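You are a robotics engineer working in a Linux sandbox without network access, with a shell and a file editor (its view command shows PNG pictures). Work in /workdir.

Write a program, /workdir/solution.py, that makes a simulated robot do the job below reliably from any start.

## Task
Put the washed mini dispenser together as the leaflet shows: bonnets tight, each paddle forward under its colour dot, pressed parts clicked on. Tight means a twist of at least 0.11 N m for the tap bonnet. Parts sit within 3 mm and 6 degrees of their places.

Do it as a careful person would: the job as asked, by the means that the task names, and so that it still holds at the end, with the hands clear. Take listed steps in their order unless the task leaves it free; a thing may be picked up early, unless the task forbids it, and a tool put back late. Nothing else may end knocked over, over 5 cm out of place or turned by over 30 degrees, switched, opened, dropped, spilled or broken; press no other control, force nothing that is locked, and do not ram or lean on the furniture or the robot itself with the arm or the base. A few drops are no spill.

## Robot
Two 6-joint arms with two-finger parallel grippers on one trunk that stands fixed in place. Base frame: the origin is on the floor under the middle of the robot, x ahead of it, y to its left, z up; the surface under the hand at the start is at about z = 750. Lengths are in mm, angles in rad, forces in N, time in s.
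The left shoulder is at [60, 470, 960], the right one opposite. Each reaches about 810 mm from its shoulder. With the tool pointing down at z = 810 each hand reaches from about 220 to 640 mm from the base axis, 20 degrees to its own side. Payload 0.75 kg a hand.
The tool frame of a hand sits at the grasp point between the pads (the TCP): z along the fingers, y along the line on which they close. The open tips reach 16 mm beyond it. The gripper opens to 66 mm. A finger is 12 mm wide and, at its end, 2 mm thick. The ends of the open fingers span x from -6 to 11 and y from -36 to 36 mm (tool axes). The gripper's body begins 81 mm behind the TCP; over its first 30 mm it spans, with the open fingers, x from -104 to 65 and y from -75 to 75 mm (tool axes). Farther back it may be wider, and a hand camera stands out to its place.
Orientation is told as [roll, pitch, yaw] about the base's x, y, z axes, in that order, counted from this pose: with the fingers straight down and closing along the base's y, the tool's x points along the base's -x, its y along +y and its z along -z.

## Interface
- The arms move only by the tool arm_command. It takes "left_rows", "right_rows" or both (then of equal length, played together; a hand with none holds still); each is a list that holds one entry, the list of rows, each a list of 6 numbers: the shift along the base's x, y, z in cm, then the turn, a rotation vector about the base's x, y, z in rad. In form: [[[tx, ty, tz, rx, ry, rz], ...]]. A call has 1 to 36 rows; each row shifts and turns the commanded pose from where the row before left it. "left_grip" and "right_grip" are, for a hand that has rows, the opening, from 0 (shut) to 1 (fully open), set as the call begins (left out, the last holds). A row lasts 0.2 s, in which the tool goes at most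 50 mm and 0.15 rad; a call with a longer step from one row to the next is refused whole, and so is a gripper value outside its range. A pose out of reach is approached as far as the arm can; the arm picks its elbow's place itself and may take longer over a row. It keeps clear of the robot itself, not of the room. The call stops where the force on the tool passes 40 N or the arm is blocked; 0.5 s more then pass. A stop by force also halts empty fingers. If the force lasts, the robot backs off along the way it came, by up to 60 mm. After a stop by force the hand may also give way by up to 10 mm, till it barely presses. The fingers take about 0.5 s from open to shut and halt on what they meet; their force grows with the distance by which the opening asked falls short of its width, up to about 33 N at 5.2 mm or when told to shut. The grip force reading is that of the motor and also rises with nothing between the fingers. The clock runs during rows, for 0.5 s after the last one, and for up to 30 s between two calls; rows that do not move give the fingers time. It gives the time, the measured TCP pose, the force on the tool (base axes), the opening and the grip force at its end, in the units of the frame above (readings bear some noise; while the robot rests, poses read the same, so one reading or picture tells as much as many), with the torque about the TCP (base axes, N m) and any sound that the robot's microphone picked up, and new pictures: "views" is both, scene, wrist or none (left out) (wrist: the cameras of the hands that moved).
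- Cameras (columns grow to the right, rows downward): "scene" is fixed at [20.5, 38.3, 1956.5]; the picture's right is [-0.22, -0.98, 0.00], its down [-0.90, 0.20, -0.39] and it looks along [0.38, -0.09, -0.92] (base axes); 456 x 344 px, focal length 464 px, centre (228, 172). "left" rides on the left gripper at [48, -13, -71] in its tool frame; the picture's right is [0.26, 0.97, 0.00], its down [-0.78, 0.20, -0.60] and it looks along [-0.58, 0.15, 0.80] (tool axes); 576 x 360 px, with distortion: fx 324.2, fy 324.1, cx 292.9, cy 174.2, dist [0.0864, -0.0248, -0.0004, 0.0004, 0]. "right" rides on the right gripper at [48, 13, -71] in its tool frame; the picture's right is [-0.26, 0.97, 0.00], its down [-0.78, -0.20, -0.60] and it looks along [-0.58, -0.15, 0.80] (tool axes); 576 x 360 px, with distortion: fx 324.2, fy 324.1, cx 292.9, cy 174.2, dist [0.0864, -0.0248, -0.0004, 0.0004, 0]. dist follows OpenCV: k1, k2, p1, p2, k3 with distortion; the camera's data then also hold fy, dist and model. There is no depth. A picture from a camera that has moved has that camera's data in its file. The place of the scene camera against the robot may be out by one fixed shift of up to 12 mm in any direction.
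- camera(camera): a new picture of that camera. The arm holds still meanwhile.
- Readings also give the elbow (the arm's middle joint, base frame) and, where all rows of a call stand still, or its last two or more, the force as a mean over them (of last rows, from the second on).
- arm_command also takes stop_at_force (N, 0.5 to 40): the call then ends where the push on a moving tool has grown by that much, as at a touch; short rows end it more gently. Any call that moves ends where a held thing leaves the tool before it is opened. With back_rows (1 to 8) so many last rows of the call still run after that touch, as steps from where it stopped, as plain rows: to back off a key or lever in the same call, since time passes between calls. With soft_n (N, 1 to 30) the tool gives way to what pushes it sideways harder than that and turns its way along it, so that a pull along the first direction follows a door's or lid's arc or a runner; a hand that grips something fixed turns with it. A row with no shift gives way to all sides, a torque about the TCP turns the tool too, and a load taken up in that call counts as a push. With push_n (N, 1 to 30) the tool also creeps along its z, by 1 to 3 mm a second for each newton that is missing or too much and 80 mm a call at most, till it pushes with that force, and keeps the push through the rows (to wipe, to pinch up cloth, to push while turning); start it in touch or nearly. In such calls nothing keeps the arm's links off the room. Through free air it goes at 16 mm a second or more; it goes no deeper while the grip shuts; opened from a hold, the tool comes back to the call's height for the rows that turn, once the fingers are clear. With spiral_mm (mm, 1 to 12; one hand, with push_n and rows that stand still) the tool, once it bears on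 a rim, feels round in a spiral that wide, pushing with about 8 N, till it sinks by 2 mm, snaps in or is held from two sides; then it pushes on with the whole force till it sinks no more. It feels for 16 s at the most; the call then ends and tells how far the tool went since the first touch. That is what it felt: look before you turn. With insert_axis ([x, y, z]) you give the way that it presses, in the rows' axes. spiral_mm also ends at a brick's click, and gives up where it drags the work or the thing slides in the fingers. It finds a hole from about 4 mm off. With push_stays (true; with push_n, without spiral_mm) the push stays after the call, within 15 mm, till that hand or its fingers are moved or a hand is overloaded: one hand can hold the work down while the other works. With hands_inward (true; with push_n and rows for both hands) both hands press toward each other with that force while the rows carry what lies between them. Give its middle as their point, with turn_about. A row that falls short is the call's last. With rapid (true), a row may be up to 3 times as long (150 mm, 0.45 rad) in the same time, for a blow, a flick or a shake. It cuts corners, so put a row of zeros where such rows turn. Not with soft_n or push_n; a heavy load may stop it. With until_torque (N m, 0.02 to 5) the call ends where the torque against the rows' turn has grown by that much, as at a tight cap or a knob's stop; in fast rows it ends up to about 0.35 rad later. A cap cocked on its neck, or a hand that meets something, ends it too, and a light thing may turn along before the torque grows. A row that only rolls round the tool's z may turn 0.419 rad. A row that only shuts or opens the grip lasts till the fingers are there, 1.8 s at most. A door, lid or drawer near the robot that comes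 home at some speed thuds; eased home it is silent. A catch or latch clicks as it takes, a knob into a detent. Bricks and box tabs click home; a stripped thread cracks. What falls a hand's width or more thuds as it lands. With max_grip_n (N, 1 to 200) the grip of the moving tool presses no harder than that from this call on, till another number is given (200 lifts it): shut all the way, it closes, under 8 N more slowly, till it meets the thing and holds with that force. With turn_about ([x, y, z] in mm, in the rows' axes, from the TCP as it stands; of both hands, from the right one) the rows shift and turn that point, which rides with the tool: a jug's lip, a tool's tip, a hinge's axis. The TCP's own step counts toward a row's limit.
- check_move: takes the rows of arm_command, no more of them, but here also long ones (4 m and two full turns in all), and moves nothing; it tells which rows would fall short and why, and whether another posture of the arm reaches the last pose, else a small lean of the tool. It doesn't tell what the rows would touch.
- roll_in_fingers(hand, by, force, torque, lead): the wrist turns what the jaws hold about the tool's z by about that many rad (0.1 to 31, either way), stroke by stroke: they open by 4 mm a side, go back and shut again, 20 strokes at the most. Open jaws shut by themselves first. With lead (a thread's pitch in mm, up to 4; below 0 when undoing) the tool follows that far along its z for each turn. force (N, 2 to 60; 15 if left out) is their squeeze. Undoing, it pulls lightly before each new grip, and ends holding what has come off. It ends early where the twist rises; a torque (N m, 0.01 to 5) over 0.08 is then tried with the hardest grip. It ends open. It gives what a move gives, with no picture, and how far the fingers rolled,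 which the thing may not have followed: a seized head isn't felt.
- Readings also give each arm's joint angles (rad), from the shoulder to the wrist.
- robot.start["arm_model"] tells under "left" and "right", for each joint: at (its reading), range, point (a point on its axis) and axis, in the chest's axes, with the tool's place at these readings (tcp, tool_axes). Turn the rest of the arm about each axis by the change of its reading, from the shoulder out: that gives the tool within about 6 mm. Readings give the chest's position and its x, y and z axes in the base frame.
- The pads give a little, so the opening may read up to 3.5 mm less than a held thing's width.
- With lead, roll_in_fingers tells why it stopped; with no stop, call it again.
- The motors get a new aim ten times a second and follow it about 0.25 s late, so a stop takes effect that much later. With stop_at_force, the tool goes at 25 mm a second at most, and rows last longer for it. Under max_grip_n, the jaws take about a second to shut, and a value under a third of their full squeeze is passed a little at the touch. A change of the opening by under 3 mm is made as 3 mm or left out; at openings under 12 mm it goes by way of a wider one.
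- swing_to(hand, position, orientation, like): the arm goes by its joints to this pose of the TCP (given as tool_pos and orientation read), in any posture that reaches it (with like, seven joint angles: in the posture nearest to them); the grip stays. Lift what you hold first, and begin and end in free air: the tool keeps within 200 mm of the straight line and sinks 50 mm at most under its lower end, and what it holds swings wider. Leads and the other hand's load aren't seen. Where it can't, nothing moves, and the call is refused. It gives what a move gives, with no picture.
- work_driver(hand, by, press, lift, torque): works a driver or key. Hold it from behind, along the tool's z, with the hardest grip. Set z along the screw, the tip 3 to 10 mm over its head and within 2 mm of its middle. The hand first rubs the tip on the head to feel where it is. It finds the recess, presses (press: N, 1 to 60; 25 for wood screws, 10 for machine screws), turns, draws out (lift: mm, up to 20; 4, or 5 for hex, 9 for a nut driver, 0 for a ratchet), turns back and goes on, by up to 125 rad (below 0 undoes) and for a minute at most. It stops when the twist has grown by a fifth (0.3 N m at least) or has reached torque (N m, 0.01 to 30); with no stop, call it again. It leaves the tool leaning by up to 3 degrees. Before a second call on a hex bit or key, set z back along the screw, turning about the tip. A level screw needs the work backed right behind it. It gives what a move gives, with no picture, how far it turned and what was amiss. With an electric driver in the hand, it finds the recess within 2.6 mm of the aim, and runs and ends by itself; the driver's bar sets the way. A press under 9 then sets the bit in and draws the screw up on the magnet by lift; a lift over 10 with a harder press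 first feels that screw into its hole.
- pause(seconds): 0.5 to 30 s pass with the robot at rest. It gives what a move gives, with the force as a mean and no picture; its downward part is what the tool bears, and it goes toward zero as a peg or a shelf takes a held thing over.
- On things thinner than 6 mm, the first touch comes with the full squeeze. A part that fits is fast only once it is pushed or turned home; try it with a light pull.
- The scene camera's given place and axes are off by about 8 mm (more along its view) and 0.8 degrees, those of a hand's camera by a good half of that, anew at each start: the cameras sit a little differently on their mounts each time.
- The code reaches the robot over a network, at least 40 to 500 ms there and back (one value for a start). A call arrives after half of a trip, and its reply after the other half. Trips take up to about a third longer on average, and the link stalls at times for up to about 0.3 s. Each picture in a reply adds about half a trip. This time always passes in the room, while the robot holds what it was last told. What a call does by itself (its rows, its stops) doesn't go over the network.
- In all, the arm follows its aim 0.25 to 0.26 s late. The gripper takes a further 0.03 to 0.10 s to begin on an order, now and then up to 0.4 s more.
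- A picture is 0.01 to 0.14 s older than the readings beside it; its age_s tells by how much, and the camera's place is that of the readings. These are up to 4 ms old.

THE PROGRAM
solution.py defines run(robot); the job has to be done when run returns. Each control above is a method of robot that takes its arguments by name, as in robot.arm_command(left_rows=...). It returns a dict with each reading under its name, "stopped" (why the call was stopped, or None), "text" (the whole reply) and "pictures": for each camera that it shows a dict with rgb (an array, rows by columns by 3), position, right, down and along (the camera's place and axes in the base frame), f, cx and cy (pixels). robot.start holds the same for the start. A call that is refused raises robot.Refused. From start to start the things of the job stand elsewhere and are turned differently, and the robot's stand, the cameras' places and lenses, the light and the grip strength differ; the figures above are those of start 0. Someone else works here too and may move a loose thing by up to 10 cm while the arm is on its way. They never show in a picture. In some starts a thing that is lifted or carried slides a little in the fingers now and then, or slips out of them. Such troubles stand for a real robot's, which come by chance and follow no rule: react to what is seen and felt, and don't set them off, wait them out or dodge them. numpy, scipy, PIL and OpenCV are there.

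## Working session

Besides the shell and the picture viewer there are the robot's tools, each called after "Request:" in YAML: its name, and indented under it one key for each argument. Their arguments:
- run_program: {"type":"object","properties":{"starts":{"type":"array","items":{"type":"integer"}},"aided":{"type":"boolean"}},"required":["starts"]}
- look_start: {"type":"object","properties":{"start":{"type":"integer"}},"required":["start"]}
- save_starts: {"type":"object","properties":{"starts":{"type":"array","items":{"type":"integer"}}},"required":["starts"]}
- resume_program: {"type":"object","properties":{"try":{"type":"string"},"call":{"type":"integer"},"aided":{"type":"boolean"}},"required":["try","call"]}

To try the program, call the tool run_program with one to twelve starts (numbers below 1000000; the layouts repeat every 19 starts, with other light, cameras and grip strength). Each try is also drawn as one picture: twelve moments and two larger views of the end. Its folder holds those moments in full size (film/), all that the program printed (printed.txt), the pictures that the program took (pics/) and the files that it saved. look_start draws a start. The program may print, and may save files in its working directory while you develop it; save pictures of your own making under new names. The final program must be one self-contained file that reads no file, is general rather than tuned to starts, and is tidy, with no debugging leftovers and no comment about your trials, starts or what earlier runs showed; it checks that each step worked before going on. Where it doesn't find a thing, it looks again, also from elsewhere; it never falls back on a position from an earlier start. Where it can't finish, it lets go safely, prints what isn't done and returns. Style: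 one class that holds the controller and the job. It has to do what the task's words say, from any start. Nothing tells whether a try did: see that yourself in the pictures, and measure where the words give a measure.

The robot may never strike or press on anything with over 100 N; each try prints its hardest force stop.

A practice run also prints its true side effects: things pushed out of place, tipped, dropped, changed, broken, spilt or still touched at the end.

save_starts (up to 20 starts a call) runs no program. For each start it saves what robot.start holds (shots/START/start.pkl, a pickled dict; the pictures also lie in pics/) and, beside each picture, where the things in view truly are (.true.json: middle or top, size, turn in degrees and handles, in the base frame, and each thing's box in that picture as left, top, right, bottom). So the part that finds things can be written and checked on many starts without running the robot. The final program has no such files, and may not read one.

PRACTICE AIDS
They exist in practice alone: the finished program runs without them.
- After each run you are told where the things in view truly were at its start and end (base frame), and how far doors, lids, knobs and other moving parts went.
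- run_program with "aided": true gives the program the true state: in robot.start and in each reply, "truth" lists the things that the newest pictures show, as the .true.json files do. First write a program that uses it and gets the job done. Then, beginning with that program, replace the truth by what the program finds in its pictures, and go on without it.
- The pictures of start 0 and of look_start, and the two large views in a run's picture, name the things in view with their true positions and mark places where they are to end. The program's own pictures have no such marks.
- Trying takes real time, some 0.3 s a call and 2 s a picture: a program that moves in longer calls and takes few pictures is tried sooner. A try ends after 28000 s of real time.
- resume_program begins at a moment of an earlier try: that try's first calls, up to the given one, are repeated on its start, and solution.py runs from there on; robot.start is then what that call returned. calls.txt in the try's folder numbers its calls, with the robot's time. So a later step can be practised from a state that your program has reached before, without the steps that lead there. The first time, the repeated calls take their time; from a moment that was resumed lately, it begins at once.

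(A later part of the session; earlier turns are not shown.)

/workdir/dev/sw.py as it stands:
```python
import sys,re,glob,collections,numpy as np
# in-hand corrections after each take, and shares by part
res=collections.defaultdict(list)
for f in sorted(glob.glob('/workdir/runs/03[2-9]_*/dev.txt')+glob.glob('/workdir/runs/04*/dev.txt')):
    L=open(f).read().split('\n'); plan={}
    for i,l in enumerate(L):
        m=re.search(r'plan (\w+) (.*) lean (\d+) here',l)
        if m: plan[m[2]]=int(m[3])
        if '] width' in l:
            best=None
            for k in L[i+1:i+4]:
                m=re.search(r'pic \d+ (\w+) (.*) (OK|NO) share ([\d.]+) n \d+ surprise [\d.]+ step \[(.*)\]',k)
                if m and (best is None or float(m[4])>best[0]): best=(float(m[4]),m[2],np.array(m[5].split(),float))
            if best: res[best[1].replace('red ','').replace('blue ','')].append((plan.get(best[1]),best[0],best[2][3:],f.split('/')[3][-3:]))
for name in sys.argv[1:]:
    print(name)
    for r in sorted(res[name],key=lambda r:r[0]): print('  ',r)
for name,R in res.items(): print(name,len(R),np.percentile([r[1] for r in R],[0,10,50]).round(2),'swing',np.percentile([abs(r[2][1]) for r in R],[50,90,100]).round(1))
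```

```bash
cd /workdir; grep -h "stroke\|bonnet \[" runs/034_start117/dev.txt | sed 's/  */ /g; s/tilt None z None//g' | cut -c1-330 | head -70
```

```text
[394 1219s] misfit bonnet [-0.34 -0.48 6.81 0.21 0.29 -0.08] False <[379.0, 51.0, 929.0] yaw 174.0 tilt 0 z [916.0, 942.0]> <[466.0, -3.0, 870.0] yaw -94.0 tilt 0 z [750.0, 989.0]>
[394 1220s] strokes [('r', 0, 0.0), ('r', 0, -0.7), ('r', 0, -1.3), ('r', 5, 1.7), ('r', 6, 3.0), ('r', 7, 3.7), ('r', 7, 4.1), ('r', 7, 4.4), ('r', 8, 4.6), ('r', 6, 2.7), ('l', 11, 9.5), ('l', 17, 8.8), ('l', 17, 7.2), ('l', 16, 6.7), ('l', 15, 7.0), ('l', 15, 6.7), ('l', 14, 7.5), ('l', 14, 7.2), ('l', 14, 6.9), ('l', 9, 4.7)
[397 1233s] bonnet [-0.64 -0.71 7.23 0.14 0.22 -0.08]
[399 1243s] stroke 0 6.0 twist 0.03 off [-0.8 0.6 19.77] <[379.0, 51.0, 929.0] yaw 174.0 tilt 0 z [916.0, 942.0]> <[466.0, -3.0, 870.0] yaw -94.0 tilt 0 z [750.0, 989.0]> F [ 3. -5.1 1.4] w 43.6 q3 0.95 lag [-1. 4. -2. 3. 2. 6.] Tz 0.03 
[401 1267s] stroke 1 6.0 twist 0.05 off [-1.13 0.16 21.95] <[379.0, 51.0, 929.0] yaw 94.0 tilt 0 z [916.0, 942.0]> <[466.0, -3.0, 870.0] yaw -94.0 tilt 0 z [750.0, 989.0]> F [-1.3 2. 1.3] w 31.2 q3 0.95 lag [ 2. 7. -1. -2. 0. 9.] Tz 0.05 
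[403 1291s] stroke 2 5.6 twist 0.06 off [-1.44 0.49 21.36] <[379.0, 51.0, 928.0] yaw 14.0 tilt 0 z [915.0, 941.0]> <[466.0, -3.0, 870.0] yaw -94.0 tilt 0 z [750.0, 989.0]> F [-1.3 2.6 1.3] w 31.8 q3 0.95 lag [ 2. 7. -2. -2. -1. 13.] Tz 0.06 
[405 1318s] stroke 3 5.1 twist 0.06 off [-1.26 0.31 22.12] <[379.0, 51.0, 928.0] yaw -65.0 tilt 0 z [915.0, 941.0]> <[466.0, -3.0, 870.0] yaw -94.0 tilt 0 z [750.0, 989.0]> F [-8.9 10.7 0.1] w 31.6 q3 0.95 lag [ 2. 9. -1. -2. -1. 8.] Tz 0.06 
[407 1331s] bonnet [-0.47 -0.51 5.41 -0.14 0.14 -0. ]
[408 1347s] stroke 4 4.7 twist 0.03 off [-0.94 0.32 22.33] <[379.0, 51.0, 927.0] yaw -145.0 tilt 0 z [914.0, 940.0]> <[466.0, -3.0, 870.0] yaw -94.0 tilt 0 z [750.0, 989.0]> F [-3.2 4.3 2.1] w 31.6 q3 0.95 lag [ 2. 9. 0. -2. -2. 11.] Tz 0.03 
[410 1370s] stroke 5 4.2 twist 0.06 off [-1.12 0.51 21.45] <[379.0, 51.0, 927.0] yaw 134.0 tilt 0 z [914.0, 940.0]> <[466.0, -3.0, 870.0] yaw -94.0 tilt 0 z [750.0, 989.0]> F [-1.3 1.8 1.1] w 32.2 q3 0.95 lag [ 2. 9. -1. -2. -2. 13.] Tz 0.06 
[412 1400s] stroke 6 3.8 twist 0.07 off [-1.45 0.9 19.8 ] <[379.0, 50.0, 926.0] yaw 56.0 tilt 0 z [913.0, 939.0]> <[466.0, -4.0, 870.0] yaw -94.0 tilt 0 z [750.0, 989.0]> F [-8.4 10.5 -0.3] w 31.6 q3 0.95 lag [ 2. 7. -1. -2. -3. 11.] Tz 0.07 
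[414 1426s] stroke 7 3.3 twist 0.06 off [-1.07 -0.51 20.45] <[379.0, 50.0, 926.0] yaw -26.0 tilt 0 z [913.0, 939.0]> <[466.0, -4.0, 870.0] yaw -94.0 tilt 0 z [750.0, 989.0]> F [-4.9 5.1 0.1] w 31.6 q3 0.95 lag [ 4. 6. 4. -4. -3. 16.] Tz 0.06 
[416 1437s] bonnet [-0.46 -0.61 3.5 -0.19 0.24 0. ]
[417 1458s] stroke 8 2.9 twist 0.02 off [-1.55 0.35 20.7 ] <[379.0, 49.0, 926.0] yaw -106.0 tilt 0 z [912.0, 939.0]> <[466.0, -4.0, 870.0] yaw -94.0 tilt 0 z [750.0, 989.0]> F [ 3.8 -4.1 5.2] w 32.2 q3 0.95 lag [ 2. 8. 3. -2. -6. 10.] Tz 0.02 
[419 1482s] stroke 9 2.4 twist 0.05 off [-1.9 -0.21 20.41] <[379.0, 49.0, 925.0] yaw 174.0 tilt 0 z [912.0, 938.0]> <[466.0, -4.0, 870.0] yaw -94.0 tilt 0 z [750.0, 989.0]> F [-5.2 6.6 -1.1] w 31.8 q3 0.95 lag [ 4. 8. 4. -4. -6. 9.] Tz 0.05 
[421 1507s] stroke 10 2.0 twist 0.08 off [-2.46 0.42 20.35] <[379.0, 50.0, 925.0] yaw 93.0 tilt 0 z [912.0, 938.0]> <[466.0, -4.0, 870.0] yaw -94.0 tilt 0 z [750.0, 989.0]> F [-8.7 10.4 0.1] w 31.4 q3 0.95 lag [ 4. 9. 3. -4. -10. 10.] Tz 0.08 
[423 1528s] stroke 11 1.6 twist 0.06 off [-1.54 -0.63 18.74] <[378.0, 49.0, 924.0] yaw 11.0 tilt 0 z [911.0, 937.0]> <[466.0, -5.0, 870.0] yaw -93.0 tilt 0 z [750.0, 989.0]> F [ 2.4 -3.8 3.5] w 32.0 q3 0.95 lag [ 4. 6. 4. -4. -4. 12.] Tz 0.06 
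[425 1539s] bonnet [-0.6 -0.81 2.04 -0.2 0.34 0. ]
[426 1555s] stroke 12 1.1 twist 0.07 off [-1.92 0.86 18.74] <[378.0, 49.0, 924.0] yaw -68.0 tilt 0 z [911.0, 937.0]> <[466.0, -4.0, 870.0] yaw -93.0 tilt 0 z [750.0, 989.0]> F [ 2.6 -2.8 5.1] w 32.0 q3 0.95 lag [ 4. 10. -1. -6. -6. 11.] Tz 0.07 
[428 1583s] stroke 13 0.7 twist 0.04 off [-2.39 0.74 18.58] <[378.0, 48.0, 923.0] yaw -148.0 tilt 0 z [910.0, 936.0]> <[466.0, -5.0, 870.0] yaw -93.0 tilt 0 z [750.0, 989.0]> F [-8.5 10. -0.2] w 31.2 q3 0.95 lag [ 4. 8. 4. -4. -12. 13.] Tz 0.04 
[430 1609s] stroke 14 0.2 twist 0.43 off [-1.09 0.11 19.32] <[378.0, 48.0, 923.0] yaw 161.0 tilt 0 z [910.0, 936.0]> <[465.0, -5.0, 870.0] yaw -93.0 tilt 0 z [750.0, 989.0]> F [-4.9 8.8 0.3] w 32.0 q3 0.95 lag [ 2. 10. 4. -2. -6. 32.] Tz 0.43 
[432 1630s] stroke 15 -0.2 twist -0.01 off [-15.68 -5.27 19.97] <[380.0, 26.0, 923.0] yaw 166.0 tilt 0 z [910.0, 936.0]> <[471.0, -20.0, 870.0] yaw -88.0 tilt 0 z [750.0, 989.0]> F [-0.8 1.4 0.6] w 0.0 q3 0.95 lag [0. 0. 0. 0. 0. 0.] Tz -0.01 
[440 1652s] misfit bonnet [ 0.16 -2.26 0.51 -0.29 0.16 -0.01] False <[380.0, 25.0, 923.0] yaw 166.0 tilt 0 z [910.0, 936.0]> <[471.0, -20.0, 870.0] yaw -88.0 tilt 0 z [750.0, 989.0]>
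[440 1653s] strokes [('r', 0, 0.0), ('r', 0, -0.7), ('r', 7, 3.9), ('r', 9, 5.7), ('r', 9, 6.2), ('r', 9, 6.5), ('r', 9, 6.8), ('r', 9, 6.9), ('r', 10, 6.9), ('r', 7, 3.7), ('l', 11, 7.5), ('l', 16, 6.5), ('l', 14, 6.2), ('l', 13, 6.5), ('l', 13, 6.2), ('l', 12, 7.1), ('l', 12, 7.0), ('l', 12, 6.9), ('l', 12, 6.7), ('l', 8, 3.9)
[443 1665s] bonnet [-0.92 -0.95 1.41 0.02 0.31 -0.01]
[447 1682s] stroke 0 0.5 twist 0.30 off [-3.29 0.01 13.2 ] <[380.0, 25.0, 923.0] yaw 166.0 tilt 0 z [910.0, 936.0]> <[471.0, -20.0, 870.0] yaw -88.0 tilt 0 z [750.0, 989.0]> F [ 0.4 -2.8 3.2] w 43.2 q3 0.76 lag [ 5. 1. 0. -2. -6. 29.] Tz 0.3 
[449 1701s] stroke 1 0.5 twist 0.53 off [ 2.33 -1.4 16.46] <[379.0, 26.0, 923.0] yaw 166.0 tilt 0 z [910.0, 936.0]> <[471.0, -20.0, 870.0] yaw -89.0 tilt 0 z [750.0, 989.0]> F [ 14.5 -20.2 8.3] w 31.4 q3 0.75 lag [-1. -1. 14. -2. 3. 36.] Tz 0.53 
[451 1729s] stroke 2 0.1 twist -0.04 off [-15.44 -4.74 17.21] <[382.0, 7.0, 923.0] yaw 170.0 tilt 0 z [910.0, 936.0]> <[477.0, -32.0, 870.0] yaw -85.0 tilt 0 z [750.0, 989.0]> F [-14.8 10.9 0.1] w 15.2 q3 0.76 lag [ 22. 6. 4. 17. -23. 10.] Tz -0.03 
[459 1763s] misfit bonnet [ 0.16 -0.06 0.83 -0.24 -0.05 0. ] False <[382.0, 7.0, 923.0] yaw 170.0 tilt 0 z [910.0, 936.0]> <[477.0, -32.0, 870.0] yaw -85.0 tilt 0 z [750.0, 989.0]>
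[459 1764s] strokes [('r', 0, 0.0), ('r', 8, 4.9), ('r', 10, 7.4), ('r', 11, 7.2), ('r', 11, 7.4), ('r', 11, 7.5), ('r', 11, 7.6), ('r', 11, 7.7), ('r', 11, 7.7), ('r', 7, 3.8), ('l', 0, -1.0), ('l', 10, 6.2), ('l', 11, 6.0), ('l', 11, 6.0), ('l', 11, 6.0), ('l', 11, 5.9), ('l', 10, 7.1), ('l', 10, 7.0), ('l', 10, 6.7), ('l', 7,
[461 1771s] bonnet [ 0.12 -0.19 1.26 -0.02 0.23 -0. ]
[463 1780s] stroke 0 0.8 twist 0.04 off [-3.25 -0.53 10.62] <[382.0, 7.0, 923.0] yaw 170.0 tilt 0 z [910.0, 936.0]> <[477.0, -32.0, 870.0] yaw -85.0 tilt 0 z [750.0, 989.0]> F [ -4.5 -14.5 -1.6] w 43.0 q3 1.02 lag [ 1. 24. -11. -4. 3. 9.] Tz 0.16 
[465 1814s] stroke 1 0.8 twist 0.22 off [-5.2 2.71 15.35] <[382.0, 7.0, 923.0] yaw 170.0 tilt 0 z [910.0, 936.0]> <[477.0, -32.0, 870.0] yaw -85.0 tilt 0 z [750.0, 989.0]> F [ -7.1 -16.1 1.5] w 31.6 q3 1.01 lag [-4. 28. -4. -7. 2. 25.] Tz 0.45 
[467 1847s] stroke 2 0.4 twist 0.21 off [-5.1 2.49 16.5 ] <[382.0, 7.0, 923.0] yaw 170.0 tilt 0 z [910.0, 936.0]> <[477.0, -32.0, 870.0] yaw -85.0 tilt 0 z [750.0, 989.0]> F [ -5.3 -14.2 1.5] w 31.6 q3 1.01 lag [-6. 30. -6. 1. 1. 19.] Tz 0.5 
[469 1861s] bonnet [-0.7 -1.15 0.87 0.14 0.23 -0. ]
[471 1865s] misfit bonnet [-0.7 -1.15 0.87 0.14 0.23 -0. ] True <[382.0, 7.0, 923.0] yaw 170.0 tilt 0 z [910.0, 936.0]> <[477.0, -32.0, 870.0] yaw -85.0 tilt 0 z [750.0, 989.0]>
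[511 2011s] misfit bonnet [-0.77 -0.2 6.89 -0.11 -0.08 -0.05] False <[391.0, -88.0, 929.0] yaw -76.0 tilt 0 z [916.0, 942.0]> <[477.0, -32.0, 870.0] yaw -85.0 tilt 0 z [750.0, 989.0]>
[511 2012s] strokes [('r', 11, 11.1), ('r', 16, 10.9), ('r', 17, 10.4), ('r', 17, 9.4), ('r', 17, 8.7), ('r', 17, 8.2), ('r', 17, 7.6), ('r', 16, 8.3), ('r', 16, 7.8), ('r', 6, 2.7), ('l', 0, -1.0), ('l', 0, -1.7), ('l', 0, -2.3), ('l', 0, -2.8), ('l', 0, -3.2), ('l', 0, -3.4), ('l', 3, -1.8), ('l', 4, -0.6), ('l', 5, 0.4), ('l'
[513 2017s] bonnet [-0.97 -0.32 7.03 -0.1 -0.05 -0.05]
[516 2034s] stroke 0 6.0 twist 0.01 off [-2.8 -0.43 20.52] <[391.0, -88.0, 929.0] yaw -76.0 tilt 0 z [916.0, 942.0]> <[477.0, -32.0, 870.0] yaw -85.0 tilt 0 z [750.0, 989.0]> F [7.6 9.1 0.1] w 42.0 q3 1.12 lag [ -2. -18. 8. -2. -8. 3.] Tz 0.01 
[518 2059s] stroke 1 6.0 twist 0.03 off [-0.28 -0.03 24.05] <[391.0, -88.0, 929.0] yaw -155.0 tilt 0 z [916.0, 942.0]> <[477.0, -32.0, 870.0] yaw -85.0 tilt 0 z [750.0, 989.0]> F [ 5.1 6.5 -4.5] w 32.2 q3 1.12 lag [ -1. -12. 9. 0. 1. 5.] Tz 0.03 
[520 2086s] stroke 2 5.6 twist 0.05 off [ 0.01 -0.04 26.05] <[391.0, -89.0, 928.0] yaw 127.0 tilt 0 z [915.0, 941.0]> <[477.0, -32.0, 870.0] yaw -85.0 tilt 0 z [750.0, 989.0]> F [ 4.3 5.5 -2. ] w 31.6 q3 1.12 lag [ -1. -10. 15. 1. -6. 1.] Tz 0.05 
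[522 2114s] stroke 3 5.1 twist 0.02 off [-0.89 -0.08 23.95] <[391.0, -89.0, 928.0] yaw 47.0 tilt 0 z [915.0, 941.0]> <[477.0, -32.0, 870.0] yaw -85.0 tilt 0 z [750.0, 989.0]> F [ 2.2 2.8 -7.1] w 31.8 q3 1.13 lag [ -3. -10. 9. 3. -2. 3.] Tz 0.02 
[524 2124s] bonnet [-0.36 -0.08 5.14 -0.11 -0.12 0. ]
[525 2145s] stroke 4 4.7 twist 0.03 off [-0.04 -0.3 23.93] <[391.0, -89.0, 927.0] yaw -33.0 tilt 0 z [914.0, 940.0]> <[477.0, -32.0, 870.0] yaw -85.0 tilt 0 z [750.0, 989.0]> F [ 2.5 4.4 -4.4] w 32.2 q3 1.13 lag [ -0. -10. 10. 1. -0. 6.] Tz 0.03 
[527 2174s] stroke 5 4.2 twist 0.03 off [ 0.45 -1. 23.04] <[391.0, -89.0, 927.0] yaw -111.0 tilt 0 z [914.0, 940.0]> <[477.0, -32.0, 870.0] yaw -85.0 tilt 0 z [750.0, 989.0]> F [ 9.5 10.2 2.3] w 31.4 q3 1.13 lag [ -0. -10. 9. 5. 0. 9.] Tz 0.03 
[529 2203s] stroke 6 3.8 twist 0.08 off [ 0.11 -0.73 22.87] <[391.0, -89.0, 927.0] yaw 168.0 tilt 0 z [914.0, 940.0]> <[477.0, -33.0, 870.0] yaw -85.0 tilt 0 z [750.0, 989.0]> F [ 0.2 0.4 -7.6] w 32.0 q3 1.13 lag [-0. -8. 6. 3. 3. -1.] Tz 0.08 
[531 2229s] stroke 7 3.3 twist 0.03 off [ 0.03 -0.81 21.56] <[391.0, -89.0, 926.0] yaw 89.0 tilt 0 z [913.0, 939.0]> <[477.0, -33.0, 870.0] yaw -85.0 tilt 0 z [750.0, 989.0]> F [-0.7 -2.2 -8.4] w 32.0 q3 1.13 lag [-0. -9. 6. 3. 3. 4.] Tz 0.03 
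[533 2240s] bonnet [-0.1 -0.05 3.22 0.01 -0.12 -0. ]
[534 2261s] stroke 8 2.9 twist 0.07 off [ 0.35 -0.66 21.38] <[391.0, -89.0, 926.0] yaw 9.0 tilt 0 z [913.0, 939.0]> <[477.0, -33.0, 870.0] yaw -85.0 tilt 0 z [750.0, 989.0]> F [ 3.4 4.6 -3.9] w 31.4 q3 1.14 lag [-1. -9. 6. 5. 4. 2.] Tz 0.07 
[536 2290s] stroke 9 2.4 twist 0.04 off [ 0.01 -0.41 20.78] <[391.0, -89.0, 925.0] yaw -71.0 tilt 0 z [912.0, 938.0]> <[477.0, -33.0, 870.0] yaw -84.0 tilt 0 z [750.0, 989.0]> F [ 4.5 5.7 -1.6] w 32.0 q3 1.14 lag [-1. -9. 5. 3. 5. 1.] Tz 0.04 
[538 2320s] stroke 10 2.0 twist 0.07 off [-0.18 -1.16 19.71] <[391.0, -90.0, 925.0] yaw -151.0 tilt 0 z [912.0, 938.0]> <[477.0, -33.0, 870.0] yaw -84.0 tilt 0 z [750.0, 989.0]> F [ 5. 4. -3.6] w 32.0 q3 1.15 lag [-1. -6. -1. 5. 9. 4.] Tz 0.07 
[540 2350s] stroke 11 1.6 twist 0.07 off [ 0.3 -0.72 19.43] <[391.0, -90.0, 924.0] yaw 130.0 tilt 0 z [911.0, 937.0]> <[477.0, -33.0, 870.0] yaw -84.0 tilt 0 z [750.0, 989.0]> F [6.9 8.1 2.2] w 31.4 q3 1.14 lag [ -1. -13. 11. 5. -2. 4.] Tz 0.07 
[542 2367s] bonnet [-0.18 0.35 1.66 -0.1 0.22 -0. ]
[543 2392s] stroke 12 1.1 twist 0.01 off [ 0.25 0.04 17.17] <[391.0, -90.0, 924.0] yaw 51.0 tilt 0 z [911.0, 937.0]> <[477.0, -33.0, 870.0] yaw -84.0 tilt 0 z [750.0, 989.0]> F [13.2 16. 1.9] w 31.8 q3 1.16 lag [-0. -8. -6. 1. 21. 9.] Tz 0.01 
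[545 2423s] stroke 13 0.7 twist 0.05 off [-0.75 0.78 19.12] <[391.0, -90.0, 923.0] yaw -28.0 tilt 0 z [910.0, 936.0]> <[477.0, -33.0, 870.0] yaw -84.0 tilt 0 z [750.0, 989.0]> F [7.3 9.5 2.5] w 32.0 q3 1.15 lag [-2. -5. -1. 0. 12. 11.] Tz 0.05 
[547 2456s] stroke 14 0.2 twist 0.20 off [-0.99 0.28 18.11] <[392.0, -90.0, 923.0] yaw -107.0 tilt 0 z [910.0, 936.0]> <[477.0, -33.0, 870.0] yaw -84.0 tilt 0 z [750.0, 989.0]> F [6. 8.6 0.1] w 31.4 q3 1.15 lag [-2. -7. 0. 1. 9. 20.] Tz 0.2 
[549 2482s] stroke 15 -0.2 twist 0.31 off [-0.43 -0.24 15.51] <[392.0, -91.0, 923.0] yaw -108.0 tilt 0 z [910.0, 936.0]> <[477.0, -34.0, 870.0] yaw -84.0 tilt 0 z [750.0, 989.0]> F [ 8.1 10.9 -1. ] w 31.2 q3 1.16 lag [-3. -8. -6. 7. 17. 25.] Tz 0.31 
[551 2495s] bonnet [-0.14 0.4 0.43 -0.22 0.39 0. ]
[553 2503s] misfit bonnet [-0.14 0.4 0.43 -0.22 0.39 0. ] True <[392.0, -91.0, 923.0] yaw -108.0 tilt 0 z [910.0, 936.0]> <[477.0, -34.0, 870.0] yaw -84.0 tilt 0 z [750.0, 989.0]>
[620 2912s] misfit bonnet [-0.69 -1.12 0.86 0.11 0.22 -0. ] True <[403.0, -6.0, 923.0] yaw -129.0 tilt 0 z [910.0, 936.0]> <[503.0, 16.0, 870.0] yaw -105.0 tilt 0 z [750.0, 989.0]>
[620 2912s] misfit bonnet [-0.15 0.28 0.57 -0.17 0.13 0. ] True <[403.0, -6.0, 923.0] yaw -129.0 tilt 0 z [910.0, 936.0]> <[503.0, 16.0, 870.0] yaw -105.0 tilt 0 z [750.0, 989.0]>
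```

```bash
cd /workdir; sed -i 's/key=lambda r:r\[0\])/key=lambda r:r[0] or 0)/' dev/sw.py; python dev/sw.py paddle grille | sed 's/array//; s/  */ /g'; grep -h "beyond" runs/034_*/dev.txt
```

```text
paddle
 (None, 0.93, ([-0. , -0.04, -0.05]), '101')
 (0, 0.93, ([ 0.98, -0.23, -3.73]), '108')
 (0, 0.91, ([-0.33, 0.67, -1.61]), '108')
 (0, 0.91, ([ 1.73, -0.54, -1.35]), '108')
 (0, 0.88, ([ 2.23, -0.55, 1.2 ]), '112')
 (0, 0.91, ([ 0.32, 1.55, -2.09]), '112')
 (0, 0.95, ([ 0.77, 0.08, -0.28]), '114')
 (0, 0.91, ([ 1.02, -1.33, 0.42]), '115')
 (0, 0.94, ([-0. , 1.78, -2.02]), '115')
 (0, 0.88, ([0.57, 0.52, 0.08]), '116')
 (0, 0.91, ([ 0.96, 2.22, -2.5 ]), '116')
 (0, 0.92, ([ 0.19, 3.02, -1.78]), '120')
 (0, 0.92, ([1.06, 3.45, 0.96]), '122')
 (0, 0.95, ([ 0.33, 4.49, -5.09]), '122')
 (0, 0.96, ([ 0.75, 0.48, -0.76]), '126')
 (8, 0.94, ([1.33, 0.78, 0.63]), '101')
 (8, 0.93, ([0.93, 1.56, 1. ]), '117')
 (8, 0.95, ([ 1.69, 6.51, -3.08]), '120')
 (8, 0.96, ([ 1.09, 3.86, -4.32]), '126')
 (25, 0.94, ([ 1.06, 4.7 , -4.06]), '112')
 (31, 0.12, ([11.8 , -4.19, -3.8 ]), '101')
 (31, 0.43, ([-0.04, -0.75, 0.44]), '112')
 (34, 0.89, ([ 1.06, 9.07, -3.58]), '116')
 (34, 0.93, ([ 1.94, 11.01, -5.83]), '116')
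 (34, 0.91, ([ 1.53, 7.31, -2.32]), '116')
 (34, 0.92, ([ 1.11, 6.88, -3.99]), '116')
 (34, 0.95, ([ 0.55, 9.85, -6.7 ]), '120')
 (34, 0.94, ([ 0.55, 7.13, -4.32]), '126')
 (38, 0.97, ([ 1.86, 7.24, -3.16]), '122')
grille
 (0, 0.94, ([-1.1 , 0.93, 0.46]), '100')
 (0, 0.93, ([-0.31, 0.6 , 0.02]), '101')
 (0, 0.97, ([-0.36, 0.32, 0.28]), '103')
 (0, 0.96, ([-0.69, 0.36, 0.28]), '106')
 (0, 0.88, ([ 2.47, -0.49, 0.11]), '108')
 (0, 0.94, ([-0.46, 0.16, 0.14]), '112')
 (0, 0.91, ([-0.01, 0.34, -0.39]), '114')
 (0, 0.91, ([-0.12, -0.01, -0.04]), '115')
 (0, 0.91, ([-0.28, -0.22, 0.01]), '116')
 (0, 0.93, ([-0.08, 0.01, 0.26]), '117')
 (0, 0.92, ([ 0.43, 0.32, -0.53]), '119')
 (0, 0.88, ([-0.11, -0. , 0.04]), '120')
 (8, 0.95, ([-0.08, -0.03, -0.15]), '110')
 (8, 0.9, ([-0.17, -0.12, -0.14]), '122')
 (25, 0.92, ([-0.06, 0.57, 0.58]), '107')
 (25, 0.93, ([-0.02, 0.02, 0.2 ]), '110')
 (25, 0.93, ([ 0.21, 0.18, -0.09]), '126')
 (28, 0.93, ([ 0.23, -0.57, 0.3 ]), '100')
 (28, 0.86, ([ 2.98, -1.07, -0.02]), '101')
 (28, 0.91, ([ 1.27, -0.61, -0.3 ]), '101')
 (28, 0.78, ([ 2.81, 1.39, -2.68]), '106')
 (28, 0.89, ([-0.75, 1.43, 1.98]), '106')
 (28, 0.87, ([-4.03, 1.62, 0.89]), '106')
 (28, 0.82, ([-0.09, 0.68, 1.49]), '106')
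 (28, 0.87, ([-0.21, 0.72, 0.66]), '106')
 (28, 0.89, ([-0.1 , -0.5 , 0.13]), '106')
 (28, 0.92, ([-0.25, 0.53, 0.13]), '108')
 (28, 0.82, ([-0.26, 0.22, 0.11]), '112')
 (28, 0.95, ([-0.08, 0.17, 0.21]), '114')
 (28, 0.94, ([ 0.03, -0.12, 0.44]), '115')
 (28, 0.84, ([-0.2 , 0.04, 0.19]), '116')
 (28, 0.93, ([-0.06, -0.2 , 0.31]), '117')
 (28, 0.9, ([-0.14, -0.13, 0.18]), '119')
 (28, 0.91, ([ 0.04, -0.53, 0.62]), '120')
 (28, 0.9, ([-0.14, 0.1 , 0.33]), '122')
 (28, 0.91, ([-0.15, 0.42, -0.04]), '122')
 (31, 0.92, ([1.84, 0.9 , 2.21]), '101')
baffle 38 [0.72 0.75 0.8 ] swing [0.4 0.8 1. ]
collar 41 [0.4 0.49 0.78] swing [0.4 0.9 1.1]
spike 35 [0.75 0.83 0.87] swing [0.2 0.6 0.8]
filter 35 [0.86 0.91 0.98] swing [0.2 0.3 1.1]
pan 18 [0.83 0.85 0.91] swing [0.6 1.1 2.5]
grille 37 [0.78 0.85 0.91] swing [0.3 1. 1.6]
plunger 25 [0.87 0.91 0.99] swing [0.8 1.5 2.5]
spring 28 [0.76 0.82 0.9 ] swing [1.1 2.2 4.7]
bonnet 23 [0.72 0.87 0.93] swing [0.2 0.6 0.7]
paddle 29 [0.12 0.88 0.93] swing [ 2.2 7.7 11. ]
[32 99s] beyond -58.266889451628344
[32 117s] beyond -102.69299037005658
[38 128s] beyond 10.485962701359995
[34 117s] beyond -26.018873505177794
[32 111s] beyond -12.061860132519087
[32 117s] beyond 13.462701883311638
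[44 148s] beyond 6.112135633010325
[40 126s] beyond -85.2607831352326
[32 114s] beyond 76.46184877041742
[36 129s] beyond 68.74247000229684
[32 123s] beyond 78.02161392396886
```

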